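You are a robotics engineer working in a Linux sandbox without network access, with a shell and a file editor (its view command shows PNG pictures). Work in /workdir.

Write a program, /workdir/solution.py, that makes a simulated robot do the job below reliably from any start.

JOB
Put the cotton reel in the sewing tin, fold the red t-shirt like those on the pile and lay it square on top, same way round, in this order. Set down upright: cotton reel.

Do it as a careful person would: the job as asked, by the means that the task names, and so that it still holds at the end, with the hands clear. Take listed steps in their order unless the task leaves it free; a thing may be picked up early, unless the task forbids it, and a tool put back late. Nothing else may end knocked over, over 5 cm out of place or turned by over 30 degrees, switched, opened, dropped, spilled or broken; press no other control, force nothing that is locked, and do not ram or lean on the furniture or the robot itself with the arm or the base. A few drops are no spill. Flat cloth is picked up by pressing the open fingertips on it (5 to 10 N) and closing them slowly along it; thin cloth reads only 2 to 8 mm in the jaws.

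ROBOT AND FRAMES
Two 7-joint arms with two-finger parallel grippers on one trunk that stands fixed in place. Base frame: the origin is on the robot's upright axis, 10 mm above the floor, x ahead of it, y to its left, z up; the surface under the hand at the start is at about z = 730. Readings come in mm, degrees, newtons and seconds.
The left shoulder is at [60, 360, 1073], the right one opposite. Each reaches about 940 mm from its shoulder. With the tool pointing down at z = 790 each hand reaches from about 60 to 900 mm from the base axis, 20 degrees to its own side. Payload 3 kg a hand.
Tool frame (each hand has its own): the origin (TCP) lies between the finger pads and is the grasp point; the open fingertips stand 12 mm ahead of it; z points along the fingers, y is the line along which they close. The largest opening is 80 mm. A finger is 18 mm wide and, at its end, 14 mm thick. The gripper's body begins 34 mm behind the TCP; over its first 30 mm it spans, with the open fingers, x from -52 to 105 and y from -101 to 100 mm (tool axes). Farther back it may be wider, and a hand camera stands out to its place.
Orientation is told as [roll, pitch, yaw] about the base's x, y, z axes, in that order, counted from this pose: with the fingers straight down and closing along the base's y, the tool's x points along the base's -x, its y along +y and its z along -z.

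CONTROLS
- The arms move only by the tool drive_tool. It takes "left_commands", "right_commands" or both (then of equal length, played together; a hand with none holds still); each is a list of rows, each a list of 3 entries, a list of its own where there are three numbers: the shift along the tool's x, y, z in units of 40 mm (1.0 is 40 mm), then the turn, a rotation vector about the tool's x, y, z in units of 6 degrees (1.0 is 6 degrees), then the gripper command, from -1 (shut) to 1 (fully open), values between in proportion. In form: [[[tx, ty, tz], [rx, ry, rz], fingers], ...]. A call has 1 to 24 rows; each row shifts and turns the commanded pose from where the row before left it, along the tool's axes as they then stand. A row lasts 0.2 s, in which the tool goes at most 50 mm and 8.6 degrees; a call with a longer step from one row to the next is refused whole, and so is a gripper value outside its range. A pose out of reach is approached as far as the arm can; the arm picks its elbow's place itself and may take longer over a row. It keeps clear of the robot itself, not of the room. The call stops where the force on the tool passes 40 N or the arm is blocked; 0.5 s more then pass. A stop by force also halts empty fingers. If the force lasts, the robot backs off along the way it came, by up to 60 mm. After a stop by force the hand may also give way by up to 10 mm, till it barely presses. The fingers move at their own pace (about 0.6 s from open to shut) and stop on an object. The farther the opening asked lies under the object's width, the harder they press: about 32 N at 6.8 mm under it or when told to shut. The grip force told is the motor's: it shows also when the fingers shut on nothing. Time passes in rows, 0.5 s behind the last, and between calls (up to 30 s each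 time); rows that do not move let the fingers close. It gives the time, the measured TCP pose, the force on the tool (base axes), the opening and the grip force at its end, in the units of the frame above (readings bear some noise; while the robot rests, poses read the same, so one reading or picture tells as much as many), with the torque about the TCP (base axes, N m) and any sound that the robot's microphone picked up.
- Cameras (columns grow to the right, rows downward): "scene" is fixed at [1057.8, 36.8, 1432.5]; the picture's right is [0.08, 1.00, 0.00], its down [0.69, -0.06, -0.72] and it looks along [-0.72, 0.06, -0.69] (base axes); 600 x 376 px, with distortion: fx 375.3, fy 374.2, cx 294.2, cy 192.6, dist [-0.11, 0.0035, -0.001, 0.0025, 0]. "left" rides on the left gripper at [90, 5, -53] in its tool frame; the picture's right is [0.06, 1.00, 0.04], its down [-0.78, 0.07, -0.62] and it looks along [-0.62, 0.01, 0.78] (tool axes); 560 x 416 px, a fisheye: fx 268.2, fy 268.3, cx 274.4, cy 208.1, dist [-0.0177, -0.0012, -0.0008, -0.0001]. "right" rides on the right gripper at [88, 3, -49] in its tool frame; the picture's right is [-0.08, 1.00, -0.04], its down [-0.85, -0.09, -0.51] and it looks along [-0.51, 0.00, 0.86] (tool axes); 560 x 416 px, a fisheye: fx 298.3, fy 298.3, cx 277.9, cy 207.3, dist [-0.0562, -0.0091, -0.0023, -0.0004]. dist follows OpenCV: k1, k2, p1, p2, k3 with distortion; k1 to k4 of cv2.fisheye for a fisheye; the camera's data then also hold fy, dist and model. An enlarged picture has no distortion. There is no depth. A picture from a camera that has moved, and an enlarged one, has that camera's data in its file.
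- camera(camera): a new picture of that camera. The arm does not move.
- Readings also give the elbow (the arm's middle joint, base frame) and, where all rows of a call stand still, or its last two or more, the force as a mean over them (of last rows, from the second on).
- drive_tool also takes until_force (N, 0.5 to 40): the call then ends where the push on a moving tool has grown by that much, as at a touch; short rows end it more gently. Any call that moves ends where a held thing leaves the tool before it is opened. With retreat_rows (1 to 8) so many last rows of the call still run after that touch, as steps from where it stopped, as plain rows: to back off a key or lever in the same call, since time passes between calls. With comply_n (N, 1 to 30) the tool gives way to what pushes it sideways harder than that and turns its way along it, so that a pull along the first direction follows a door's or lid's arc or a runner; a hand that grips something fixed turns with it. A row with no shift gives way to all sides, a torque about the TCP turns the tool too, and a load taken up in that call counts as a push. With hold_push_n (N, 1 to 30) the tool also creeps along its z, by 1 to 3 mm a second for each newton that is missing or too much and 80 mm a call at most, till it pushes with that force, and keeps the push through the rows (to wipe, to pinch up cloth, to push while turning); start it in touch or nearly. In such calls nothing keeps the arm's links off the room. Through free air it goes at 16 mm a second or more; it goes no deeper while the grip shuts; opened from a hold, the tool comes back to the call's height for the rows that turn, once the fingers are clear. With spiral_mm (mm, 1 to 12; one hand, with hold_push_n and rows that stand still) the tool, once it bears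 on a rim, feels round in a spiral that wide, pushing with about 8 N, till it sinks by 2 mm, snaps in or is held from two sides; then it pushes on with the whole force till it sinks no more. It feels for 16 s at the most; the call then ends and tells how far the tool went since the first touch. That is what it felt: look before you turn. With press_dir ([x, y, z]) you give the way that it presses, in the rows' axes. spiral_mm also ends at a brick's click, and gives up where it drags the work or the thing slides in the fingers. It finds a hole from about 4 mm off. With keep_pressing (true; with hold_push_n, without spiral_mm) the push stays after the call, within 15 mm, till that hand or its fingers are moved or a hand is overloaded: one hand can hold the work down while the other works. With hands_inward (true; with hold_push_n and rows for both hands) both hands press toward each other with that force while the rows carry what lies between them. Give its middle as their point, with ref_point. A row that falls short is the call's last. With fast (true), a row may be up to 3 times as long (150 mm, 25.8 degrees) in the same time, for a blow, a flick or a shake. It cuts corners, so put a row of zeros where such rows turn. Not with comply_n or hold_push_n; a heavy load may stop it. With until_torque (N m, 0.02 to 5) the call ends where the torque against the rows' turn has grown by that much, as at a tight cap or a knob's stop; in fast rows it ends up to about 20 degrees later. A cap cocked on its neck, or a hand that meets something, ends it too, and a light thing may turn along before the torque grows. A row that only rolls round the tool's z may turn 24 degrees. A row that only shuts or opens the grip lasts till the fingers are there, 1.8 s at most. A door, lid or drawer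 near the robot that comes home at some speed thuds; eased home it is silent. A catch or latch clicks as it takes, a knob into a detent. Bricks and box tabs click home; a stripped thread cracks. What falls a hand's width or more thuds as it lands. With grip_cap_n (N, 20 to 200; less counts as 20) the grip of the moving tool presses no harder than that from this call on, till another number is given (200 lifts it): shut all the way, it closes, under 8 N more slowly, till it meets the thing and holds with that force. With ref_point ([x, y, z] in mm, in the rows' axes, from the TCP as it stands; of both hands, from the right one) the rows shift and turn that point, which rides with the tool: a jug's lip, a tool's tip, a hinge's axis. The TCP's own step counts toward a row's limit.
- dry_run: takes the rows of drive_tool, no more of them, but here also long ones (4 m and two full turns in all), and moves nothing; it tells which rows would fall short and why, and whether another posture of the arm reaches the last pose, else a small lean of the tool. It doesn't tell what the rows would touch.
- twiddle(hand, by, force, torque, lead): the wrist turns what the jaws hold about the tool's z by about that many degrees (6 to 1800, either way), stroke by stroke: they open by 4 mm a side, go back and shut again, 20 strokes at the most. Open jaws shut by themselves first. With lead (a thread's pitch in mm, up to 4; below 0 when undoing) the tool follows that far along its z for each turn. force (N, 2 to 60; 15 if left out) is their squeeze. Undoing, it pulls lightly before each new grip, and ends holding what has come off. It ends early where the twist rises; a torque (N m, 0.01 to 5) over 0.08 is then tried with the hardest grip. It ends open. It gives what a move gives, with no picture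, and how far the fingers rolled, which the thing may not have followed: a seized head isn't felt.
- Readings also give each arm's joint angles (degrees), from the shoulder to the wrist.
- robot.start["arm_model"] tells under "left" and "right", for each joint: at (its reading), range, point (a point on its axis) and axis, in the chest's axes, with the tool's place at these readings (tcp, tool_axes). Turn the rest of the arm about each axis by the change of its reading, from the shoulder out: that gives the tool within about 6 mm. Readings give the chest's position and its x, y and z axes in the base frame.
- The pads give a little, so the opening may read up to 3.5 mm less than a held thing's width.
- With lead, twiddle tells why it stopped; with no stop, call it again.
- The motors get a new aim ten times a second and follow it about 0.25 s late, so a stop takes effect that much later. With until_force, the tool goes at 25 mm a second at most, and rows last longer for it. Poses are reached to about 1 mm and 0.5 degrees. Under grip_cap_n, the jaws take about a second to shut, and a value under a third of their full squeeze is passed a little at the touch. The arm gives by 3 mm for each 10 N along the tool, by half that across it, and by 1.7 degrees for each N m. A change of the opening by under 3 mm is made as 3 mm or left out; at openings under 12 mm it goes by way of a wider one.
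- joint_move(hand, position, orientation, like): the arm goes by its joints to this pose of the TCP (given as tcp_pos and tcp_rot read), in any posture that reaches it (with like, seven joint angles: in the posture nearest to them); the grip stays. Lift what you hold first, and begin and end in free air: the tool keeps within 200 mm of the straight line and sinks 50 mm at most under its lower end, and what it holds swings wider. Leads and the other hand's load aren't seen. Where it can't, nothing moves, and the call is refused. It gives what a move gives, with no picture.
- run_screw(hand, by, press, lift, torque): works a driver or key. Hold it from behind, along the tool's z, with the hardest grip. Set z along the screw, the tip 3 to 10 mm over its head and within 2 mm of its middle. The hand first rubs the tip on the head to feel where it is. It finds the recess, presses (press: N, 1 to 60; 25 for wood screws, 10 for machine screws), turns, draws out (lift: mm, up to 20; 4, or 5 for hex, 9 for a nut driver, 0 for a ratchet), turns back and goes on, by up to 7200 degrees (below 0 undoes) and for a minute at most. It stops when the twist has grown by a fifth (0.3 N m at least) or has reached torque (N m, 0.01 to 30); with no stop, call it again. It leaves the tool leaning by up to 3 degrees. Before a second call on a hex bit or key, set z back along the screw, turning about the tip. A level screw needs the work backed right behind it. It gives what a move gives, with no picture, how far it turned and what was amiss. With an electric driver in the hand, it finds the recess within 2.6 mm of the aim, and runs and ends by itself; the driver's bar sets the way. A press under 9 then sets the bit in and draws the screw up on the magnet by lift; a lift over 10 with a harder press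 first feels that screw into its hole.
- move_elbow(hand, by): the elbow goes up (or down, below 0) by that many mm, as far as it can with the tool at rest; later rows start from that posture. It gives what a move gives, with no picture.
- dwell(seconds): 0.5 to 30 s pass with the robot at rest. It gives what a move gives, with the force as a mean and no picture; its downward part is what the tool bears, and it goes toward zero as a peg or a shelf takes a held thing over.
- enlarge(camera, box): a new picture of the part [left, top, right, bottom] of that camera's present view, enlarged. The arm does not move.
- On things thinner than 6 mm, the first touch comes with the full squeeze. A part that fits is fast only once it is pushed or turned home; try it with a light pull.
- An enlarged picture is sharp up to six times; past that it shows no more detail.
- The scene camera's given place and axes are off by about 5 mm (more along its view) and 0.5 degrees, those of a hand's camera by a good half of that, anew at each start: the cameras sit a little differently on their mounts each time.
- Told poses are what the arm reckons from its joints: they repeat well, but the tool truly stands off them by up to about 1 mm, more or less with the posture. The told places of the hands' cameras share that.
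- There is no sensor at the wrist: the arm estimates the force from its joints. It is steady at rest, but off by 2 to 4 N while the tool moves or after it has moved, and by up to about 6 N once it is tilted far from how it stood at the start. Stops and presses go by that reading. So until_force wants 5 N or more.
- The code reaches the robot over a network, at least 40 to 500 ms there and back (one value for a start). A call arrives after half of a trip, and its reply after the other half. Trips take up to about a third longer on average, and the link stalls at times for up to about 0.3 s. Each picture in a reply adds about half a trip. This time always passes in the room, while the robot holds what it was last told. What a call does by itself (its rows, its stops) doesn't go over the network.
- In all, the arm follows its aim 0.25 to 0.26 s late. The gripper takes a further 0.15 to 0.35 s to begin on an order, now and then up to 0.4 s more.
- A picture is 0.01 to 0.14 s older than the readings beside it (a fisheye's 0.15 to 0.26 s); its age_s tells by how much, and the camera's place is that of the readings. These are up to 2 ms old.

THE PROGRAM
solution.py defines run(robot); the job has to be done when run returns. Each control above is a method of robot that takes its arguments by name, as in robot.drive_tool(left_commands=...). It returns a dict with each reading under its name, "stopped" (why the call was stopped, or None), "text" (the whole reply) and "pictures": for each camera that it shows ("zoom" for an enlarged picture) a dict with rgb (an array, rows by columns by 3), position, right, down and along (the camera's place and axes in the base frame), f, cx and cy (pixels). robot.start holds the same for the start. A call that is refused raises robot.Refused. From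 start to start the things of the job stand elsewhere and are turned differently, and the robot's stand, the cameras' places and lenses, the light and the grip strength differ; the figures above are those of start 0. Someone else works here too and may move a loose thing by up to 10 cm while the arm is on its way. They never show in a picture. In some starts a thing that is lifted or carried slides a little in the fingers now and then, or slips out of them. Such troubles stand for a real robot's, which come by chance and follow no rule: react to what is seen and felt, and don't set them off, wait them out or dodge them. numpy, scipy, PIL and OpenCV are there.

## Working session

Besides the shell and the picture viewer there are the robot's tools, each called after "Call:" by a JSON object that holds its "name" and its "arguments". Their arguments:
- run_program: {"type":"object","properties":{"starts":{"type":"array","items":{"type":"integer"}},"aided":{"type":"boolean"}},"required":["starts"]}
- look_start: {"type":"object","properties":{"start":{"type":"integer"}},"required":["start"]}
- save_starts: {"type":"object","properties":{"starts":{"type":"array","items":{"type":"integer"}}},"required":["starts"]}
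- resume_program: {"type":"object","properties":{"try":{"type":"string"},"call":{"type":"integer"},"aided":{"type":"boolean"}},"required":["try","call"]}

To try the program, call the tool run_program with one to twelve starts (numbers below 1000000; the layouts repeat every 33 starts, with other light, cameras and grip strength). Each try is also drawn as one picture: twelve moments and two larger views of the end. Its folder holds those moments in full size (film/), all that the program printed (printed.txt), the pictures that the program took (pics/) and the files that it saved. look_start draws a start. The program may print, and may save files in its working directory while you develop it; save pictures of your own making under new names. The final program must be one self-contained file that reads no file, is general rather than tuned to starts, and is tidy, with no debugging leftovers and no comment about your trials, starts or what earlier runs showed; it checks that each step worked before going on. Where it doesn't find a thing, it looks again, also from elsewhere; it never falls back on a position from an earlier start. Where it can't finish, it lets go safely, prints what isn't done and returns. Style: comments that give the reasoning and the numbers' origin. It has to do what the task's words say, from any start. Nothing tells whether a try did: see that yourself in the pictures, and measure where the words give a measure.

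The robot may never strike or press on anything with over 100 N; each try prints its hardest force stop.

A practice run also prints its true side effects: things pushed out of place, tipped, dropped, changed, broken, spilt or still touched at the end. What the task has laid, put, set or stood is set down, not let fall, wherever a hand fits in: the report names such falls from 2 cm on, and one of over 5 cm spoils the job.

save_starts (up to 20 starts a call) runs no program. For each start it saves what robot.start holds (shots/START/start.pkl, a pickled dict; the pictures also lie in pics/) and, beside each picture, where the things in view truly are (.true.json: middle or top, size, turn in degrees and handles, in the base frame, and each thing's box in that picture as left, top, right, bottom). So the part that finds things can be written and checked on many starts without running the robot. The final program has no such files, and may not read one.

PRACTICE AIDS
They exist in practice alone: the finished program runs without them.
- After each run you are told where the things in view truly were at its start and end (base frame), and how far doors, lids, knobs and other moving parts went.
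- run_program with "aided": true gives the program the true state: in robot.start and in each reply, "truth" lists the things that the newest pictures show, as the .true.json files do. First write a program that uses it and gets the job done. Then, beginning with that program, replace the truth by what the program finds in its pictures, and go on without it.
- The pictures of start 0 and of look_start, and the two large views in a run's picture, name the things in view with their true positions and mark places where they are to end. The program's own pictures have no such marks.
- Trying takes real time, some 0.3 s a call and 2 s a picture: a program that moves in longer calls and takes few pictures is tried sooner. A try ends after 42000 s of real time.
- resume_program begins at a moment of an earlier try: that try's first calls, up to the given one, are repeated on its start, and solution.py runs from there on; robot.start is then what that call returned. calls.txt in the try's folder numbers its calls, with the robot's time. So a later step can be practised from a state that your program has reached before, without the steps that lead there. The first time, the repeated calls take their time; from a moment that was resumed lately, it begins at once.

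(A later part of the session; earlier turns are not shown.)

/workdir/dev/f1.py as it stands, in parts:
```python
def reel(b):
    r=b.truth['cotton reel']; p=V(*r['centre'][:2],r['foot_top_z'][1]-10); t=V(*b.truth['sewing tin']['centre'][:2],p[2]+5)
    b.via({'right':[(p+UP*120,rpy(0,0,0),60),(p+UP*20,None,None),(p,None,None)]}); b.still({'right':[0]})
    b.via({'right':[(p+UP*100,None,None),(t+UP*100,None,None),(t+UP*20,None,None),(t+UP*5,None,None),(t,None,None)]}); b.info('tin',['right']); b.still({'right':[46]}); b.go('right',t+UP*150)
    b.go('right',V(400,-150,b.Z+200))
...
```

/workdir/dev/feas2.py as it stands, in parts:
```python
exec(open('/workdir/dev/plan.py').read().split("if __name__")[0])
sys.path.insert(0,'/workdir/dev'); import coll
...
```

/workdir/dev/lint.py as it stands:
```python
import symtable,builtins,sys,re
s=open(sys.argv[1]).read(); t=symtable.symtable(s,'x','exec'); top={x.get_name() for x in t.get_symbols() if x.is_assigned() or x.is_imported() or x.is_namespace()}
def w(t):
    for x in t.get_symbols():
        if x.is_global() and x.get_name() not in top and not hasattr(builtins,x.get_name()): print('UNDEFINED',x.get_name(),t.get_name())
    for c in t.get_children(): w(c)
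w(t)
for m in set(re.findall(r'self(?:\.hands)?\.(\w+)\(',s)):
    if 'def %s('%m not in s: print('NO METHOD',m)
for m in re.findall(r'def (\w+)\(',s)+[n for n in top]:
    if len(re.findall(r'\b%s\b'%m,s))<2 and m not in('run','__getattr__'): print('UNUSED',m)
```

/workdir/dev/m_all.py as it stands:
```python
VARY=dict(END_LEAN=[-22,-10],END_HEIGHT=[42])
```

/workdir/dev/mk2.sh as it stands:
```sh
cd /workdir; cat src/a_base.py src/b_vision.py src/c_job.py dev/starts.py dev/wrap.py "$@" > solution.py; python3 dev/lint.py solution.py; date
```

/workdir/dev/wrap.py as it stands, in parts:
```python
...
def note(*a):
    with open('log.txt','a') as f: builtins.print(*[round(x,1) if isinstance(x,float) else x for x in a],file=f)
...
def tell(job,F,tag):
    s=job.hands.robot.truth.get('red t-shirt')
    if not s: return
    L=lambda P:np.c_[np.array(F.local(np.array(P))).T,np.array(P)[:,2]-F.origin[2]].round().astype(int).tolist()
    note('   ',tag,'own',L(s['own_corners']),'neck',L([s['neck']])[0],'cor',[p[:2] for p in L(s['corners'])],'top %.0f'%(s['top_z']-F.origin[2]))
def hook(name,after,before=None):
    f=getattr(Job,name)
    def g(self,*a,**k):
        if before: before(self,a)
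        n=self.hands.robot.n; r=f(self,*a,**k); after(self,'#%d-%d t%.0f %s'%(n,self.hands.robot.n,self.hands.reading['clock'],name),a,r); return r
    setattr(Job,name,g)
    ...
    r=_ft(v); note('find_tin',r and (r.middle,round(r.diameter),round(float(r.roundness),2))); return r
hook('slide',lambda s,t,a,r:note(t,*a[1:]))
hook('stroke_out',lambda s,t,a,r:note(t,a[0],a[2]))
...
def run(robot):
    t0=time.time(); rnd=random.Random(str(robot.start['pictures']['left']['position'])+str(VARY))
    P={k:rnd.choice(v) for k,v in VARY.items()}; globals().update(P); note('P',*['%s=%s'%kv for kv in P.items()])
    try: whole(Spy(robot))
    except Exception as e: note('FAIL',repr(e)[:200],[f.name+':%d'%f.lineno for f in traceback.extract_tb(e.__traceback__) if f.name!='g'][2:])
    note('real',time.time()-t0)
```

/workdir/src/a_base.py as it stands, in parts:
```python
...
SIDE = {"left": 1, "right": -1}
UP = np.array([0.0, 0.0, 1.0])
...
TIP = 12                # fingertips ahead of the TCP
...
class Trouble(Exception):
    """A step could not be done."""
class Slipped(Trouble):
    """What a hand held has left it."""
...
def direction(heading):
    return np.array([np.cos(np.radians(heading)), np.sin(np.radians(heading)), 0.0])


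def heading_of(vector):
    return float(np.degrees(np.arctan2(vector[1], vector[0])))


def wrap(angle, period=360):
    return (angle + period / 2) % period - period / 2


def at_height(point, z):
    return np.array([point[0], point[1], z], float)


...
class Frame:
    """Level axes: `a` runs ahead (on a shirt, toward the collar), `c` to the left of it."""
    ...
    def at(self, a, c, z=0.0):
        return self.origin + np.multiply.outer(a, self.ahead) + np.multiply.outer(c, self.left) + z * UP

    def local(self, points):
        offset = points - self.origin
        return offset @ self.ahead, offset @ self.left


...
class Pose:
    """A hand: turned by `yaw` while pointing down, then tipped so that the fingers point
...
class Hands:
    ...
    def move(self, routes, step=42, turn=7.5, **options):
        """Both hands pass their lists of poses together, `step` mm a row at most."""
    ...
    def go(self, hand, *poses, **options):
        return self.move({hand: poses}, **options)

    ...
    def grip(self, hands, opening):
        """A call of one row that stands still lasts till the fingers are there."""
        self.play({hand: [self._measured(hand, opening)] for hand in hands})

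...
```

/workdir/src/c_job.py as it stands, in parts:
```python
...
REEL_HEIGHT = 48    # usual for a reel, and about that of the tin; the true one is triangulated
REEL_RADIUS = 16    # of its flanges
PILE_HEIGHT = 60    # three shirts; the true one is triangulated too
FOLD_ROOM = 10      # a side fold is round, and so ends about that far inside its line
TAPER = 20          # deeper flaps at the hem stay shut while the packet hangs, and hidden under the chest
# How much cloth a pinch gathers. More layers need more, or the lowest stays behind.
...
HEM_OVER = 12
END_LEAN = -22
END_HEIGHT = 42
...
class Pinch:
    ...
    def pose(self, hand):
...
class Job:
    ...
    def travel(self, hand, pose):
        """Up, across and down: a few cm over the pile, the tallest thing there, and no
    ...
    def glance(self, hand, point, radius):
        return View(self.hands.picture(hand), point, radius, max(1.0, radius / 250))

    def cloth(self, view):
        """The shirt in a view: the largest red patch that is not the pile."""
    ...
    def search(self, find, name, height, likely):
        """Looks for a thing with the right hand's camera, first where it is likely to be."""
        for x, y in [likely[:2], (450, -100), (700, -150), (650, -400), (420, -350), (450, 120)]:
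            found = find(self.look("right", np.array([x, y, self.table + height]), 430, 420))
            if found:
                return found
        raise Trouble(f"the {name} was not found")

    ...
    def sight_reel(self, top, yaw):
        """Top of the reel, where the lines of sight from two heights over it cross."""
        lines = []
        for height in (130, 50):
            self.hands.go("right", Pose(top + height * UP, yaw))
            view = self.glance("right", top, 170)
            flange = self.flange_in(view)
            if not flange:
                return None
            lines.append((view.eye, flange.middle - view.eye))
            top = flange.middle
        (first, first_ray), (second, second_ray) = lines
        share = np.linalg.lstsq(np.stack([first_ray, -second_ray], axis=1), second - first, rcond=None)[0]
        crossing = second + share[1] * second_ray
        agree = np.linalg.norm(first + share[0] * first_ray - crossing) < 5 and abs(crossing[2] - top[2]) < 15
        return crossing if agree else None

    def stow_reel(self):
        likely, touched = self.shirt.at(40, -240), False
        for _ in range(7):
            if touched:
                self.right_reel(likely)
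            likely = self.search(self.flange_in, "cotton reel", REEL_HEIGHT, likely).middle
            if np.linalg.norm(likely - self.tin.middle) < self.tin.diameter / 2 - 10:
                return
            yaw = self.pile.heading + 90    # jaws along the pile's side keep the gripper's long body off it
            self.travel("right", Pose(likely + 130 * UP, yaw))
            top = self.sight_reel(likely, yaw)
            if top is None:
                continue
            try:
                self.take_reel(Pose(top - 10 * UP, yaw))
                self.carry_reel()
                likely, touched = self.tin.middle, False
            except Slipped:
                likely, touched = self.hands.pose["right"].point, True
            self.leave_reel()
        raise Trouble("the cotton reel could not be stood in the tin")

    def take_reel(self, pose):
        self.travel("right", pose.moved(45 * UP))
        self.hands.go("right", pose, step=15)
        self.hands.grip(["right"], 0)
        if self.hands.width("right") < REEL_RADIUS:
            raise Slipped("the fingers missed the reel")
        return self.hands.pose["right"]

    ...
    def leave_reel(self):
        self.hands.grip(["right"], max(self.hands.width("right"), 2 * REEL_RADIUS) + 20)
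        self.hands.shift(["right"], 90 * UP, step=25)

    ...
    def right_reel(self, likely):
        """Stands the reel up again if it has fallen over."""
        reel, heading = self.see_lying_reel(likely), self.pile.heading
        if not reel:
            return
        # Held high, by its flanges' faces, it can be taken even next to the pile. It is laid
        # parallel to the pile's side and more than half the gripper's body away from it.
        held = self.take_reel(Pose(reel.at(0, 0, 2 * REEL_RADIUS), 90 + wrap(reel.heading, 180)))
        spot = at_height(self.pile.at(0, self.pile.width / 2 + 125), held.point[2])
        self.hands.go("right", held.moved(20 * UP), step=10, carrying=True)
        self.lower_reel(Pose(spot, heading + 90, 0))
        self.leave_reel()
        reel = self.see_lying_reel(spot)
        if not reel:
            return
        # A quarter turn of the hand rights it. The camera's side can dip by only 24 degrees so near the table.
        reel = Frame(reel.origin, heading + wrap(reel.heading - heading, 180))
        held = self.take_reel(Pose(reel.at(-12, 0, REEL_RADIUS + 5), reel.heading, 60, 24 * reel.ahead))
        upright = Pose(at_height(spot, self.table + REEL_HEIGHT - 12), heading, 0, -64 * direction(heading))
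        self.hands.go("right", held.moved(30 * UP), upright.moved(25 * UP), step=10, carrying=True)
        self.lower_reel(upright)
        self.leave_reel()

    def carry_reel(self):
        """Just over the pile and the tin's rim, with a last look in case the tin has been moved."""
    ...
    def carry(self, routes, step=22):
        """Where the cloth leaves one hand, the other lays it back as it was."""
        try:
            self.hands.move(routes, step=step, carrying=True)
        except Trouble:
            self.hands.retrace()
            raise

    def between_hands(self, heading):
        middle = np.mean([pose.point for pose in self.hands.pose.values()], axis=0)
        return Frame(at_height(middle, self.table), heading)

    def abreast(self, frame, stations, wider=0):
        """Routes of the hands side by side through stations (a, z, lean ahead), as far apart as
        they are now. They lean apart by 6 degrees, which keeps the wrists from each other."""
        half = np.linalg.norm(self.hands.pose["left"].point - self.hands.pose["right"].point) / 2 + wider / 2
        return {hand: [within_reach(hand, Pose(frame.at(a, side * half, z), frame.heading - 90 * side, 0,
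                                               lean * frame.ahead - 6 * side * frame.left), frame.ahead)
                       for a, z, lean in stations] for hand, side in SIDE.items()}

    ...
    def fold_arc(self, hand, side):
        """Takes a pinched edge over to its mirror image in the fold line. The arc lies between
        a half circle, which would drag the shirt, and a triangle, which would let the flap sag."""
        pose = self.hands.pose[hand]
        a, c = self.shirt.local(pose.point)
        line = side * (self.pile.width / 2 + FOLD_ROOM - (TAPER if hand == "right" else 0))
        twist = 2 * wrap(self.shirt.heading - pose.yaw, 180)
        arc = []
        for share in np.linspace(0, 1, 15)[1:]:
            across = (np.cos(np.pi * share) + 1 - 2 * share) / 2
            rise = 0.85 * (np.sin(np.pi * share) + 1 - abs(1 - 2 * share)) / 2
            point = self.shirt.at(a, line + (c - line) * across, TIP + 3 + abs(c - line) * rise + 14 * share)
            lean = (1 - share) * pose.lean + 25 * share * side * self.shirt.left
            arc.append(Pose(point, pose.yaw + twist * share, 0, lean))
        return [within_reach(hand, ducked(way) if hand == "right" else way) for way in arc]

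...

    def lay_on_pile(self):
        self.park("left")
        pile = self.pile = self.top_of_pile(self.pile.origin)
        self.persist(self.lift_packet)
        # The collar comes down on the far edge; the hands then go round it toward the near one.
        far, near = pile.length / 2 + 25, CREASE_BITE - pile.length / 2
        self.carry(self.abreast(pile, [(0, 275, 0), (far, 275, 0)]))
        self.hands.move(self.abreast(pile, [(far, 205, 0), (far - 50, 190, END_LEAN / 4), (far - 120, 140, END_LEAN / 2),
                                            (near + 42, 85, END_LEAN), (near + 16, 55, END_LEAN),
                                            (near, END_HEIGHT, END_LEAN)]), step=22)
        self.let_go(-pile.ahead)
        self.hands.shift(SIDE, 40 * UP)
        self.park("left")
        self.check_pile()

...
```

Call:
{"name": "run_program", "arguments": {"starts": [87,110,125,119], "aided": true}}

```text
start 87: the program ran to its end; ended at 128 s after 69 calls; force stops 0; side effects: none; picture: runs/034_start87/film.png
truly, at the start (base frame, mm): cotton reel middle [325.0, 13.0, 763.0], turned -8.0 degrees; sewing tin top [736.0, -234.0, 743.0], turned -1.0 degrees; red t-shirt middle [611.0, 220.0, 742.0], its own corners (two of the hem, then the upper outer ends) [[513.0, 156.0, 756.0], [358.0, 412.0, 742.0], [750.0, 484.0, 741.0], [719.0, -63.0, 741.0]], the middle of its top edge [830.0, 205.0, 740.0], 98% lying open; folded red t-shirt middle [397.0, -204.0, 791.0], turned -103.0 degrees; sewing tin middle [736.0, -234.0, 764.0], turned -1.0 degrees; folded red t-shirt middle [394.0, -207.0, 770.0], turned -102.0 degrees; folded red t-shirt middle [398.0, -215.0, 749.0], turned -104.0 degrees
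truly, at the end (base frame, mm): cotton reel middle [446.0, -78.0, 755.0], turned -109.0 degrees; sewing tin top [736.0, -234.0, 743.0], turned -1.0 degrees; red t-shirt middle [611.0, 220.0, 742.0], its own corners (two of the hem, then the upper outer ends) [[509.0, 157.0, 755.0], [358.0, 412.0, 744.0], [750.0, 484.0, 742.0], [718.0, -63.0, 742.0]], the middle of its top edge [830.0, 205.0, 740.0], 98% lying open; folded red t-shirt middle [397.0, -204.0, 791.0], turned -103.0 degrees; folded red t-shirt middle [394.0, -207.0, 770.0], turned -102.0 degrees; folded red t-shirt middle [398.0, -215.0, 749.0], turned -104.0 degrees; sewing tin middle [736.0, -234.0, 764.0], turned -1.0 degrees

start 110: the program ran to its end; ended at 112 s after 54 calls; force stops 0; side effects: the hand isn't clear of cotton reel; picture: runs/034_start110/film.png
truly, at the start (base frame, mm): cotton reel middle [490.0, -30.0, 770.0], turned 4.0 degrees; sewing tin top [733.0, -248.0, 750.0], turned -58.0 degrees; red t-shirt middle [641.0, 174.0, 749.0], its own corners (two of the hem, then the upper outer ends) [[362.0, 22.0, 748.0], [405.0, 383.0, 748.0], [801.0, 428.0, 748.0], [696.0, -1.0, 779.0]], the middle of its top edge [862.0, 143.0, 748.0], 100% lying open; folded red t-shirt middle [401.0, -245.0, 798.0], turned -97.0 degrees; sewing tin middle [733.0, -248.0, 770.0], turned -58.0 degrees; folded red t-shirt middle [402.0, -241.0, 777.0], turned -96.0 degrees; folded red t-shirt middle [408.0, -249.0, 756.0], turned -98.0 degrees
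truly, at the end (base frame, mm): cotton reel middle [397.0, -91.0, 762.0], turned 31.0 degrees; sewing tin top [733.0, -248.0, 750.0], turned -58.0 degrees; red t-shirt middle [641.0, 174.0, 749.0], its own corners (two of the hem, then the upper outer ends) [[363.0, 22.0, 748.0], [405.0, 383.0, 748.0], [801.0, 428.0, 749.0], [697.0, 0.0, 779.0]], the middle of its top edge [862.0, 143.0, 748.0], 100% lying open; folded red t-shirt middle [402.0, -241.0, 777.0], turned -96.0 degrees; folded red t-shirt middle [401.0, -246.0, 798.0], turned -96.0 degrees; folded red t-shirt middle [408.0, -249.0, 756.0], turned -98.0 degrees; sewing tin middle [733.0, -248.0, 770.0], turned -58.0 degrees

start 125: the program ran to its end; ended at 217 s after 112 calls; force stops 0; side effects: none; picture: runs/034_start125/film.png
truly, at the start (base frame, mm): cotton reel middle [418.0, -45.0, 767.0], turned 1.0 degrees; sewing tin top [737.0, -197.0, 746.0], turned -55.0 degrees; red t-shirt middle [710.0, 240.0, 744.0], its own corners (two of the hem, then the upper outer ends) [[420.0, 111.0, 743.0], [489.0, 469.0, 744.0], [887.0, 485.0, 744.0], [782.0, -53.0, 744.0]], the middle of its top edge [929.0, 198.0, 743.0], 100% lying open; folded red t-shirt middle [446.0, -209.0, 793.0], turned -107.0 degrees; folded red t-shirt middle [443.0, -211.0, 772.0], turned -106.0 degrees; folded red t-shirt middle [447.0, -220.0, 752.0], turned -108.0 degrees; sewing tin middle [737.0, -197.0, 768.0], turned -55.0 degrees
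truly, at the end (base frame, mm): cotton reel middle [737.0, -198.0, 771.0], turned 2.0 degrees; sewing tin top [737.0, -197.0, 746.0], turned -55.0 degrees; red t-shirt middle [710.0, 240.0, 744.0], its own corners (two of the hem, then the upper outer ends) [[420.0, 111.0, 743.0], [489.0, 469.0, 745.0], [886.0, 485.0, 745.0], [782.0, -53.0, 745.0]], the middle of its top edge [929.0, 198.0, 743.0], 100% lying open; sewing tin middle [737.0, -197.0, 768.0], turned -55.0 degrees

start 119: the program ran to its end; ended at 231 s after 117 calls; force stops 0; side effects: none; picture: runs/034_start119/film.png
truly, at the start (base frame, mm): cotton reel middle [426.0, -7.0, 770.0], turned 21.0 degrees; sewing tin top [631.0, -43.0, 749.0], turned 6.0 degrees; red t-shirt middle [525.0, 283.0, 747.0], its own corners (two of the hem, then the upper outer ends) [[301.0, 58.0, 747.0], [237.0, 417.0, 748.0], [602.0, 576.0, 748.0], [698.0, 35.0, 748.0]], the middle of its top edge [745.0, 322.0, 746.0], 100% lying open; folded red t-shirt middle [417.0, -181.0, 797.0], turned -84.0 degrees; folded red t-shirt middle [417.0, -180.0, 776.0], turned -83.0 degrees; folded red t-shirt middle [421.0, -187.0, 755.0], turned -85.0 degrees; sewing tin middle [631.0, -43.0, 769.0], turned 6.0 degrees
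truly, at the end (base frame, mm): cotton reel middle [632.0, -52.0, 774.0], turned 89.0 degrees; sewing tin top [631.0, -43.0, 749.0], turned 6.0 degrees; red t-shirt middle [525.0, 283.0, 747.0], its own corners (two of the hem, then the upper outer ends) [[301.0, 58.0, 746.0], [237.0, 417.0, 747.0], [602.0, 576.0, 747.0], [698.0, 35.0, 747.0]], the middle of its top edge [745.0, 322.0, 746.0], 100% lying open; sewing tin middle [631.0, -43.0, 769.0], turned 6.0 degrees
```

```bash
cd /workdir && for d in runs/034*; do echo "== $d"; grep -E "TROUBLE|STOP|SHORT|FAIL" $d/log.txt | cut -c1-200; sed -n '/-----/,$p' $d/log.txt | tr -s ' ' | sed 's/\.\([] ]\)/\1/g; s/#[0-9-]* t[0-9]* //' | cut -c1-120; done
```

```text
== runs/034_start110
  #54 STOP in row 10 (right hand): the held thing left the tool; the commanded pose is now the measured
  TROUBLE it slipped out of the fingers ['<module>', 'whole', 'lower_reel']
FAIL Slipped('it slipped out of the fingers') ['lower_reel:806', 'go:259', 'move:256', 'play:231']
== runs/034_start119
-----
see_lying_reel [381 24 747] 174 [[381.0, 30.0, 761.0], 85.0, 90]
take_reel 49.7
lower_reel 3.5 [ 2 -2 2] [ 71 29 -18 130 22 24 -61]
see_lying_reel [400 58 747] 6 [[400.0, 62.0, 761.0], 95.0, 90]
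take_reel 30.2
lower_reel 0.9 [ 4 -1 -0] [ 41 56 -4 83 32 100 20]
take_reel 31.3
find_tin (array([632., -51., 795]), 123, 0.88)
lower_reel 4.1 [ 1 -2 2] [ 31 41 -3 103 3 35 -68]
stow_reel
real 189.6
== runs/034_start125
-----
see_lying_reel [605 49 742] 24 [[605.0, 48.0, 756.0], 114.0, 90]
take_reel 50.7
lower_reel -0.1 [ 1 -1 2] [ 46 35 -7 118 9 28 -39]
see_lying_reel [515 6 742] 162 [[516.0, 8.0, 756.0], 72.0, 90]
take_reel 28.9
lower_reel 2.8 [0 1 5] [22 62 4 73 35 98 31]
take_reel 29.6
find_tin (array([ 737., -197., 790]), 136, 0.92)
lower_reel 4.3 [-0 -0 3] [ 9 48 5 90 -6 42 -55]
stow_reel
real 175.4
== runs/034_start87
  #69 STOP in row 1 (right hand): the held thing left the tool; the commanded pose is now the measured 
  TROUBLE it slipped out of the fingers ['whole', 'right_reel', 'lower_reel']
FAIL Slipped('it slipped out of the fingers') ['right_reel:833', 'lower_reel:806', 'go:259', 'move:256', 'play:231']
-----
see_lying_reel [450 -39 739] 168 [[445.0, -41.0, 755.0], 73.0, 90]
take_reel 49.8
 #69 STOP in row 1 (right hand): the held thing left the tool; the commanded pose is now the measured 
 TROUBLE it slipped out of the fingers ['whole', 'right_reel', 'lower_reel']
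FAIL Slipped('it slipped out of the fingers') ['right_reel:833', 'lower_reel:806', 'go:259', 'move:256', 'play:231']
real 143.4
```

```bash
cd /workdir && cat > /tmp/e.py <<'EOF'
import sys; sys.path.insert(0,'/workdir/dev'); from ed import *
fn('c_job.py','stow_reel','''
    def stow_reel(self):
        """Ends when a look shows the reel's top inside the tin."""
        likely, handled = self.shirt.at(40, -240), False
        yaw = self.pile.heading + 90    # jaws along the pile's side keep the gripper's long body off it
        for _ in range(7):
            try:
                if handled:
                    self.right_reel(likely)
                likely = self.search(self.flange_in, "cotton reel", REEL_HEIGHT, likely).middle
                if np.linalg.norm(likely - self.tin.middle) < self.tin.diameter / 2 - 10:
                    return
                top = self.sight_reel(likely, yaw)
                if top is None:
                    continue
                self.take_reel(Pose(top - 10 * UP, yaw))
                self.carry_reel()
            except Slipped:
                pass
            likely, handled = self.hands.pose["right"].point, True
            self.leave_reel()
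        raise Trouble("the cotton reel could not be stood in the tin")
''')
sub('c_job.py','''            self.hands.go("right", Pose(top + height * UP, yaw))''','''            self.travel("right", Pose(top + height * UP, yaw))''',
'''        self.hands.go("right", pose, step=15)
        self.hands.grip(["right"], 0)
''','''        if self.hands.go("right", pose, step=4, until_force=10):
            raise Slipped("something is in the fingers' way")
        self.hands.grip(["right"], 0)
''',
'''reel.at(0, 0, 2 * REEL_RADIUS), 90 + wrap(reel.heading, 180)))''','''reel.at(0, 0, REEL_RADIUS + TIP), 90 + wrap(reel.heading, 180), 68))''',
'FOLD_ROOM = 10 ','FOLD_ROOM = 5  ','TAPER = 20 ','TAPER = 15 ','END_LEAN = -22','END_LEAN = -10\nARC = 0.5, 0.85\nSKEW_GAIN = 1',
'''            across = (np.cos(np.pi * share) + 1 - 2 * share) / 2
            rise = 0.85 * (np.sin(np.pi * share) + 1 - abs(1 - 2 * share)) / 2
''','''            across = ARC[0] * np.cos(np.pi * share) + (1 - ARC[0]) * (1 - 2 * share)
            rise = ARC[1] * (ARC[0] * np.sin(np.pi * share) + (1 - ARC[0]) * (1 - abs(1 - 2 * share)))
''',
'''    def lay_on_pile(self):''','''    def hanging_skew(self):
        """By how many degrees the packet hangs to the left, as it does from unequal pinches.
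        Each hand's camera looks down along one of its sides, to a corner 215 below the fingers."""
        held, corners = self.between_hands(self.packet.heading), []
        for hand, side in SIDE.items():
            view = self.glance(hand, at_height(held.at(0, 100 * side), self.hands.pose[hand].point[2] - 215), 110)
            corners.append(side * np.percentile(side * held.local(view.points[self.cloth(view)])[1], 99.5))
        return heading_of((215, np.mean(corners)))

    def lay_on_pile(self):''',
'''        self.carry(self.abreast(pile, [(0, 275, 0), (far, 275, 0)]))
        self.hands.move(self.abreast(pile, [(far, 205''','''        heading = pile.heading - SKEW_GAIN * np.clip(self.hanging_skew(), -5, 5)
        lane = Frame(pile.at(near + 3, 0) - near * direction(heading), heading)
        self.carry(self.abreast(lane, [(0, 275, 0), (far, 275, 0)]))
        self.hands.move(self.abreast(lane, [(far, 205''')
sub('/workdir/dev/wrap.py',"hook('slide',","""hook('hanging_skew',lambda s,t,a,r:(note(t,r),tell(s,s.between_hands(s.packet.heading),'HANG')))
hook('fold_arc',lambda s,t,a,r:setattr(s,'pre',s.shirt))
hook('fold_side',lambda s,t,a,r:tell(s,s.pre,'FOLD%d'%a[0]))
hook('slide',""")
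EOF
python3 /tmp/e.py; echo "VARY=dict(ARC=[(.5,.85),(1,.85),(1,.65)],SKEW_GAIN=[0])" > dev/m_all.py; sed -i "s/'%s=%s'%kv for kv/('%s=%s'%kv).replace(' ','') for kv/" dev/wrap.py; bash dev/mk2.sh dev/m_all.py
```

```text
UNUSED STARTS
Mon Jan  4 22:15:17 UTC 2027
```

Call:
{"name": "run_program", "arguments": {"starts": [102,132,133,134,137,140,141,144,146,147,155,157], "aided": true}}

```text
start 102: the program ran to its end; ended at 156 s after 97 calls; force stops 0; side effects: none; picture: runs/035_start102/film.png
truly, at the start (base frame, mm): cotton reel middle [422.0, 16.0, 772.0], turned 18.0 degrees; sewing tin top [813.0, -153.0, 754.0], turned 2.0 degrees; red t-shirt middle [687.0, 285.0, 752.0], its own corners (two of the hem, then the upper outer ends) [[399.0, 152.0, 751.0], [465.0, 511.0, 752.0], [862.0, 532.0, 752.0], [763.0, -8.0, 752.0]], the middle of its top edge [908.0, 244.0, 751.0], 100% lying open; folded red t-shirt middle [425.0, -160.0, 802.0], turned -105.0 degrees; folded red t-shirt middle [422.0, -160.0, 781.0], turned -104.0 degrees; folded red t-shirt middle [426.0, -169.0, 760.0], turned -107.0 degrees; sewing tin middle [813.0, -153.0, 774.0], turned 2.0 degrees
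truly, at the end (base frame, mm): cotton reel middle [813.0, -158.0, 776.0], turned 18.0 degrees; sewing tin top [813.0, -153.0, 754.0], turned 2.0 degrees; red t-shirt middle [687.0, 285.0, 752.0], its own corners (two of the hem, then the upper outer ends) [[399.0, 152.0, 751.0], [465.0, 511.0, 752.0], [862.0, 532.0, 752.0], [763.0, -8.0, 752.0]], the middle of its top edge [908.0, 244.0, 751.0], 100% lying open; folded red t-shirt middle [425.0, -160.0, 802.0], turned -105.0 degrees; folded red t-shirt middle [426.0, -169.0, 760.0], turned -107.0 degrees; folded red t-shirt middle [422.0, -160.0, 781.0], turned -104.0 degrees; sewing tin middle [813.0, -153.0, 774.0], turned 2.0 degrees
Not done: fold the t-shirt; lay it square on the pile. Reason: the t-shirt has lost its shape.

start 132: the program ran to its end; ended at 507 s after 244 calls; force stops 0; side effects: none; picture: runs/035_start132/film.png
truly, at the start (base frame, mm): cotton reel middle [302.0, 78.0, 756.0], turned 178.0 degrees; sewing tin top [670.0, -135.0, 735.0], turned -11.0 degrees; red t-shirt middle [649.0, 250.0, 733.0], its own corners (two of the hem, then the upper outer ends) [[392.0, 64.0, 732.0], [387.0, 429.0, 733.0], [772.0, 527.0, 733.0], [781.0, -22.0, 733.0]], the middle of its top edge [873.0, 254.0, 732.0], 100% lying open; sewing tin middle [670.0, -135.0, 757.0], turned -11.0 degrees; folded red t-shirt middle [434.0, -210.0, 782.0], turned -91.0 degrees; folded red t-shirt middle [432.0, -209.0, 761.0], turned -90.0 degrees; folded red t-shirt middle [437.0, -217.0, 741.0], turned -92.0 degrees
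truly, at the end (base frame, mm): cotton reel middle [671.0, -135.0, 760.0], turned 178.0 degrees; sewing tin top [670.0, -135.0, 735.0], turned -11.0 degrees; red t-shirt middle [426.0, -211.0, 806.0], its own corners (two of the hem, then the upper outer ends) [[535.0, -173.0, 798.0], [536.0, -241.0, 799.0], [473.0, -176.0, 808.0], [461.0, -261.0, 820.0]], the middle of its top edge [549.0, -214.0, 794.0], 25% lying open; folded red t-shirt middle [434.0, -210.0, 782.0], turned -91.0 degrees; folded red t-shirt middle [432.0, -209.0, 761.0], turned -90.0 degrees; folded red t-shirt middle [437.0, -217.0, 741.0], turned -92.0 degrees; sewing tin middle [670.0, -135.0, 757.0], turned -11.0 degrees
Done: the reel stands in the tin and the folded t-shirt lies on the pile.

start 133: the program ran to its end; ended at 492 s after 244 calls; force stops 0; side effects: none; picture: runs/035_start133/film.png
truly, at the start (base frame, mm): cotton reel middle [342.0, -21.0, 769.0], turned 152.0 degrees; sewing tin top [673.0, -219.0, 749.0], turned -19.0 degrees; red t-shirt middle [579.0, 242.0, 747.0], its own corners (two of the hem, then the upper outer ends) [[337.0, 36.0, 747.0], [303.0, 399.0, 748.0], [680.0, 527.0, 748.0], [730.0, -20.0, 748.0]], the middle of its top edge [802.0, 262.0, 747.0], 100% lying open; folded red t-shirt middle [440.0, -224.0, 797.0], turned -80.0 degrees; folded red t-shirt middle [441.0, -219.0, 776.0], turned -79.0 degrees; sewing tin middle [673.0, -219.0, 770.0], turned -19.0 degrees; folded red t-shirt middle [449.0, -226.0, 755.0], turned -82.0 degrees
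truly, at the end (base frame, mm): cotton reel middle [676.0, -219.0, 773.0], turned 151.0 degrees; red t-shirt middle [436.0, -230.0, 820.0], its own corners (two of the hem, then the upper outer ends) [[542.0, -136.0, 813.0], [558.0, -268.0, 817.0], [471.0, -184.0, 813.0], [477.0, -283.0, 821.0]], the middle of its top edge [557.0, -216.0, 818.0], 28% lying open; sewing tin middle [673.0, -219.0, 770.0], turned -19.0 degrees; folded red t-shirt middle [440.0, -224.0, 797.0], turned -80.0 degrees; folded red t-shirt middle [441.0, -219.0, 776.0], turned -79.0 degrees; folded red t-shirt middle [449.0, -226.0, 755.0], turned -82.0 degrees
Done: the reel stands in the tin and the folded t-shirt lies on the pile.

start 134: the program ran to its end; ended at 642 s after 324 calls; force stops 0; side effects: none; picture: runs/035_start134/film.png
truly, at the start (base frame, mm): cotton reel middle [467.0, -39.0, 757.0], turned 13.0 degrees; sewing tin top [766.0, -201.0, 738.0], turned 34.0 degrees; red t-shirt middle [571.0, 245.0, 737.0], its own corners (two of the hem, then the upper outer ends) [[368.0, 1.0, 736.0], [272.0, 352.0, 737.0], [621.0, 543.0, 737.0], [766.0, 14.0, 737.0]], the middle of its top edge [787.0, 304.0, 736.0], 100% lying open; folded red t-shirt middle [491.0, -264.0, 786.0], turned -76.0 degrees; folded red t-shirt middle [491.0, -259.0, 765.0], turned -74.0 degrees; folded red t-shirt middle [500.0, -265.0, 745.0], turned -77.0 degrees; sewing tin middle [766.0, -201.0, 757.0], turned 34.0 degrees
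truly, at the end (base frame, mm): cotton reel middle [768.0, -203.0, 760.0], turned 13.0 degrees; sewing tin top [766.0, -201.0, 738.0], turned 34.0 degrees; red t-shirt middle [486.0, -272.0, 808.0], its own corners (two of the hem, then the upper outer ends) [[582.0, -198.0, 804.0], [607.0, -328.0, 803.0], [549.0, -239.0, 806.0], [529.0, -305.0, 807.0]], the middle of its top edge [604.0, -223.0, 797.0], 30% lying open; folded red t-shirt middle [491.0, -264.0, 786.0], turned -76.0 degrees; folded red t-shirt middle [491.0, -259.0, 765.0], turned -74.0 degrees; folded red t-shirt middle [500.0, -265.0, 745.0], turned -77.0 degrees; sewing tin middle [766.0, -201.0, 757.0], turned 34.0 degrees
Done: the reel stands in the tin and the folded t-shirt lies on the pile.

start 137: the program ran to its end; ended at 547 s after 271 calls; force stops 1, the hardest at 44 N; side effects: none; picture: runs/035_start137/film.png
truly, at the start (base frame, mm): cotton reel middle [482.0, -18.0, 754.0], turned 27.0 degrees; sewing tin top [814.0, -182.0, 735.0], turned 24.0 degrees; red t-shirt middle [658.0, 271.0, 734.0], its own corners (two of the hem, then the upper outer ends) [[425.0, 56.0, 733.0], [376.0, 417.0, 734.0], [747.0, 560.0, 734.0], [821.0, 17.0, 734.0]], the middle of its top edge [880.0, 302.0, 733.0], 100% lying open; folded red t-shirt middle [529.0, -209.0, 783.0], turned -89.0 degrees; folded red t-shirt middle [527.0, -212.0, 762.0], turned -88.0 degrees; folded red t-shirt middle [533.0, -219.0, 742.0], turned -91.0 degrees; sewing tin middle [814.0, -182.0, 757.0], turned 24.0 degrees
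truly, at the end (base frame, mm): cotton reel middle [814.0, -185.0, 758.0], turned 26.0 degrees; sewing tin top [814.0, -182.0, 735.0], turned 24.0 degrees; red t-shirt middle [527.0, -216.0, 806.0], its own corners (two of the hem, then the upper outer ends) [[635.0, -145.0, 800.0], [630.0, -272.0, 803.0], [586.0, -193.0, 803.0], [576.0, -250.0, 811.0]], the middle of its top edge [643.0, -219.0, 795.0], 28% lying open; folded red t-shirt middle [529.0, -209.0, 783.0], turned -89.0 degrees; folded red t-shirt middle [527.0, -212.0, 762.0], turned -88.0 degrees; folded red t-shirt middle [533.0, -219.0, 742.0], turned -91.0 degrees; sewing tin middle [814.0, -182.0, 757.0], turned 24.0 degrees
Done: the reel stands in the tin and the folded t-shirt lies on the pile.

start 140: the program ran to its end; ended at 434 s after 234 calls; force stops 0; side effects: none; picture: runs/035_start140/film.png
truly, at the start (base frame, mm): cotton reel middle [448.0, -93.0, 762.0], turned 12.0 degrees; sewing tin top [796.0, -247.0, 743.0], turned 5.0 degrees; red t-shirt middle [593.0, 208.0, 741.0], its own corners (two of the hem, then the upper outer ends) [[333.0, 27.0, 741.0], [334.0, 391.0, 742.0], [721.0, 482.0, 742.0], [719.0, -67.0, 742.0]], the middle of its top edge [817.0, 207.0, 741.0], 100% lying open; folded red t-shirt middle [452.0, -284.0, 791.0], turned -89.0 degrees; folded red t-shirt middle [453.0, -280.0, 770.0], turned -88.0 degrees; folded red t-shirt middle [459.0, -288.0, 749.0], turned -91.0 degrees; sewing tin middle [796.0, -247.0, 766.0], turned 5.0 degrees
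truly, at the end (base frame, mm): cotton reel middle [799.0, -247.0, 766.0], turned 12.0 degrees; sewing tin top [796.0, -247.0, 743.0], turned 5.0 degrees; red t-shirt middle [447.0, -286.0, 812.0], its own corners (two of the hem, then the upper outer ends) [[563.0, -238.0, 811.0], [552.0, -325.0, 811.0], [498.0, -251.0, 814.0], [487.0, -341.0, 819.0]], the middle of its top edge [572.0, -277.0, 804.0], 28% lying open; folded red t-shirt middle [452.0, -284.0, 791.0], turned -89.0 degrees; folded red t-shirt middle [453.0, -280.0, 770.0], turned -88.0 degrees; folded red t-shirt middle [459.0, -288.0, 749.0], turned -91.0 degrees; sewing tin middle [796.0, -247.0, 766.0], turned 5.0 degrees
Done: the reel stands in the tin and the folded t-shirt lies on the pile.

start 141: the program ran to its end; ended at 524 s after 261 calls; force stops 1, the hardest at 40 N; side effects: none; picture: runs/035_start141/film.png
truly, at the start (base frame, mm): cotton reel middle [550.0, -40.0, 757.0], turned 41.0 degrees; sewing tin top [795.0, -135.0, 735.0], turned 2.0 degrees; red t-shirt middle [584.0, 280.0, 734.0], its own corners (two of the hem, then the upper outer ends) [[373.0, 42.0, 733.0], [289.0, 397.0, 734.0], [643.0, 577.0, 734.0], [771.0, 43.0, 734.0]], the middle of its top edge [801.0, 332.0, 733.0], 100% lying open; folded red t-shirt middle [528.0, -228.0, 783.0], turned -76.0 degrees; folded red t-shirt middle [529.0, -226.0, 763.0], turned -75.0 degrees; folded red t-shirt middle [534.0, -232.0, 742.0], turned -78.0 degrees; sewing tin middle [795.0, -135.0, 755.0], turned 2.0 degrees
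truly, at the end (base frame, mm): cotton reel middle [798.0, -139.0, 761.0], turned 40.0 degrees; sewing tin top [795.0, -135.0, 735.0], turned 2.0 degrees; red t-shirt middle [523.0, -231.0, 807.0], its own corners (two of the hem, then the upper outer ends) [[619.0, -141.0, 798.0], [644.0, -254.0, 799.0], [560.0, -173.0, 804.0], [573.0, -273.0, 817.0]], the middle of its top edge [646.0, -202.0, 794.0], 27% lying open; folded red t-shirt middle [528.0, -228.0, 783.0], turned -76.0 degrees; folded red t-shirt middle [529.0, -226.0, 763.0], turned -75.0 degrees; folded red t-shirt middle [534.0, -232.0, 742.0], turned -78.0 degrees; sewing tin middle [795.0, -135.0, 755.0], turned 2.0 degrees
Done: the reel stands in the tin and the folded t-shirt lies on the pile.

start 144: the program ran to its end; ended at 473 s after 257 calls; force stops 1, the hardest at 46 N; side effects: none; picture: runs/035_start144/film.png
truly, at the start (base frame, mm): cotton reel middle [262.0, -103.0, 757.0], turned -30.0 degrees; sewing tin top [695.0, -387.0, 736.0], turned -37.0 degrees; red t-shirt middle [624.0, 63.0, 735.0], its own corners (two of the hem, then the upper outer ends) [[375.0, -134.0, 734.0], [355.0, 230.0, 735.0], [735.0, 344.0, 735.0], [767.0, -203.0, 735.0]], the middle of its top edge [848.0, 76.0, 734.0], 100% lying open; folded red t-shirt middle [371.0, -388.0, 784.0], turned -101.0 degrees; folded red t-shirt middle [368.0, -389.0, 764.0], turned -100.0 degrees; folded red t-shirt middle [373.0, -398.0, 743.0], turned -102.0 degrees; sewing tin middle [695.0, -387.0, 757.0], turned -37.0 degrees
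truly, at the end (base frame, mm): cotton reel middle [693.0, -393.0, 761.0], turned -31.0 degrees; sewing tin top [695.0, -387.0, 736.0], turned -37.0 degrees; red t-shirt middle [363.0, -399.0, 807.0], its own corners (two of the hem, then the upper outer ends) [[501.0, -361.0, 804.0], [454.0, -489.0, 811.0], [421.0, -382.0, 802.0], [397.0, -462.0, 811.0]], the middle of its top edge [478.0, -433.0, 803.0], 29% lying open; sewing tin middle [695.0, -387.0, 757.0], turned -37.0 degrees; folded red t-shirt middle [371.0, -388.0, 784.0], turned -101.0 degrees; folded red t-shirt middle [368.0, -389.0, 764.0], turned -100.0 degrees; folded red t-shirt middle [373.0, -398.0, 743.0], turned -102.0 degrees
Not done: lay it square on the pile. Reason: the t-shirt lies 26 mm off an edge of the pile.

start 146: the program ran to its end; ended at 536 s after 255 calls; force stops 0; side effects: none; picture: runs/035_start146/film.png
truly, at the start (base frame, mm): cotton reel middle [398.0, 35.0, 757.0], turned 1.0 degrees; sewing tin top [692.0, -231.0, 737.0], turned -20.0 degrees; red t-shirt middle [706.0, 301.0, 735.0], its own corners (two of the hem, then the upper outer ends) [[469.0, 89.0, 735.0], [426.0, 452.0, 736.0], [800.0, 589.0, 736.0], [864.0, 43.0, 736.0]], the middle of its top edge [928.0, 327.0, 735.0], 100% lying open; folded red t-shirt middle [470.0, -194.0, 785.0], turned -101.0 degrees; folded red t-shirt middle [467.0, -194.0, 764.0], turned -100.0 degrees; folded red t-shirt middle [472.0, -203.0, 743.0], turned -103.0 degrees; sewing tin middle [692.0, -231.0, 760.0], turned -20.0 degrees
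truly, at the end (base frame, mm): cotton reel middle [691.0, -232.0, 761.0], turned 1.0 degrees; sewing tin top [692.0, -231.0, 737.0], turned -20.0 degrees; red t-shirt middle [463.0, -198.0, 808.0], its own corners (two of the hem, then the upper outer ends) [[585.0, -147.0, 801.0], [553.0, -268.0, 805.0], [514.0, -184.0, 801.0], [501.0, -248.0, 816.0]], the middle of its top edge [578.0, -242.0, 797.0], 29% lying open; sewing tin middle [692.0, -231.0, 760.0], turned -20.0 degrees; folded red t-shirt middle [470.0, -194.0, 785.0], turned -101.0 degrees; folded red t-shirt middle [467.0, -194.0, 764.0], turned -100.0 degrees; folded red t-shirt middle [472.0, -203.0, 743.0], turned -103.0 degrees
Done: the reel stands in the tin and the folded t-shirt lies on the pile.

start 147: the program ran to its end; ended at 425 s after 228 calls; force stops 0; side effects: none; picture: runs/035_start147/film.png
truly, at the start (base frame, mm): cotton reel middle [330.0, -101.0, 754.0], turned -12.0 degrees; sewing tin top [647.0, -305.0, 735.0], turned -41.0 degrees; red t-shirt middle [599.0, 129.0, 734.0], its own corners (two of the hem, then the upper outer ends) [[326.0, -34.0, 733.0], [354.0, 330.0, 734.0], [746.0, 393.0, 734.0], [705.0, -154.0, 734.0]], the middle of its top edge [822.0, 112.0, 733.0], 100% lying open; folded red t-shirt middle [379.0, -322.0, 783.0], turned -102.0 degrees; folded red t-shirt middle [376.0, -322.0, 762.0], turned -101.0 degrees; sewing tin middle [647.0, -305.0, 755.0], turned -41.0 degrees; folded red t-shirt middle [381.0, -331.0, 742.0], turned -104.0 degrees
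truly, at the end (base frame, mm): cotton reel middle [649.0, -309.0, 757.0], turned -13.0 degrees; sewing tin top [647.0, -305.0, 735.0], turned -41.0 degrees; red t-shirt middle [372.0, -323.0, 805.0], its own corners (two of the hem, then the upper outer ends) [[492.0, -295.0, 801.0], [467.0, -395.0, 798.0], [434.0, -281.0, 803.0], [394.0, -394.0, 808.0]], the middle of its top edge [496.0, -358.0, 793.0], 27% lying open; sewing tin middle [647.0, -305.0, 755.0], turned -41.0 degrees; folded red t-shirt middle [379.0, -322.0, 783.0], turned -102.0 degrees; folded red t-shirt middle [376.0, -322.0, 762.0], turned -101.0 degrees; folded red t-shirt middle [381.0, -331.0, 742.0], turned -104.0 degrees
Done: the reel stands in the tin and the folded t-shirt lies on the pile.

start 155: the program ran to its end; ended at 526 s after 279 calls; force stops 1, the hardest at 40 N; side effects: none; picture: runs/035_start155/film.png
truly, at the start (base frame, mm): cotton reel middle [360.0, -77.0, 760.0], turned -39.0 degrees; sewing tin top [728.0, -255.0, 741.0], turned -10.0 degrees; red t-shirt middle [619.0, 133.0, 739.0], its own corners (two of the hem, then the upper outer ends) [[355.0, -44.0, 739.0], [363.0, 321.0, 740.0], [752.0, 405.0, 740.0], [740.0, -144.0, 740.0]], the middle of its top edge [843.0, 129.0, 739.0], 100% lying open; folded red t-shirt middle [426.0, -292.0, 789.0], turned -92.0 degrees; folded red t-shirt middle [427.0, -288.0, 768.0], turned -91.0 degrees; folded red t-shirt middle [433.0, -296.0, 747.0], turned -93.0 degrees; sewing tin middle [728.0, -255.0, 762.0], turned -10.0 degrees
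truly, at the end (base frame, mm): cotton reel middle [731.0, -260.0, 764.0], turned -39.0 degrees; sewing tin top [728.0, -255.0, 741.0], turned -10.0 degrees; red t-shirt middle [421.0, -295.0, 812.0], its own corners (two of the hem, then the upper outer ends) [[523.0, -273.0, 807.0], [507.0, -371.0, 802.0], [480.0, -273.0, 809.0], [465.0, -330.0, 825.0]], the middle of its top edge [544.0, -291.0, 799.0], 27% lying open; folded red t-shirt middle [425.0, -292.0, 789.0], turned -92.0 degrees; folded red t-shirt middle [427.0, -288.0, 768.0], turned -91.0 degrees; folded red t-shirt middle [433.0, -296.0, 747.0], turned -93.0 degrees; sewing tin middle [728.0, -255.0, 762.0], turned -10.0 degrees
Done: the reel stands in the tin and the folded t-shirt lies on the pile.

start 157: the program ran to its end; ended at 390 s after 220 calls; force stops 0; side effects: none; picture: runs/035_start157/film.png
truly, at the start (base frame, mm): cotton reel middle [385.0, -105.0, 769.0], turned 5.0 degrees; sewing tin top [766.0, -247.0, 750.0], turned 14.0 degrees; red t-shirt middle [617.0, 180.0, 748.0], its own corners (two of the hem, then the upper outer ends) [[369.0, -18.0, 747.0], [346.0, 346.0, 748.0], [727.0, 462.0, 748.0], [760.0, -86.0, 748.0]], the middle of its top edge [840.0, 194.0, 747.0], 100% lying open; folded red t-shirt middle [485.0, -293.0, 797.0], turned -91.0 degrees; folded red t-shirt middle [485.0, -292.0, 776.0], turned -90.0 degrees; folded red t-shirt middle [488.0, -300.0, 756.0], turned -93.0 degrees; sewing tin middle [766.0, -247.0, 772.0], turned 14.0 degrees
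truly, at the end (base frame, mm): cotton reel middle [769.0, -246.0, 774.0], turned 5.0 degrees; sewing tin top [766.0, -247.0, 750.0], turned 14.0 degrees; red t-shirt middle [480.0, -296.0, 820.0], its own corners (two of the hem, then the upper outer ends) [[591.0, -243.0, 813.0], [581.0, -343.0, 817.0], [522.0, -254.0, 823.0], [518.0, -356.0, 821.0]], the middle of its top edge [605.0, -302.0, 807.0], 28% lying open; folded red t-shirt middle [485.0, -293.0, 797.0], turned -91.0 degrees; folded red t-shirt middle [485.0, -292.0, 776.0], turned -90.0 degrees; folded red t-shirt middle [488.0, -300.0, 756.0], turned -93.0 degrees; sewing tin middle [766.0, -247.0, 772.0], turned 14.0 degrees
Done: the reel stands in the tin and the folded t-shirt lies on the pile.
```

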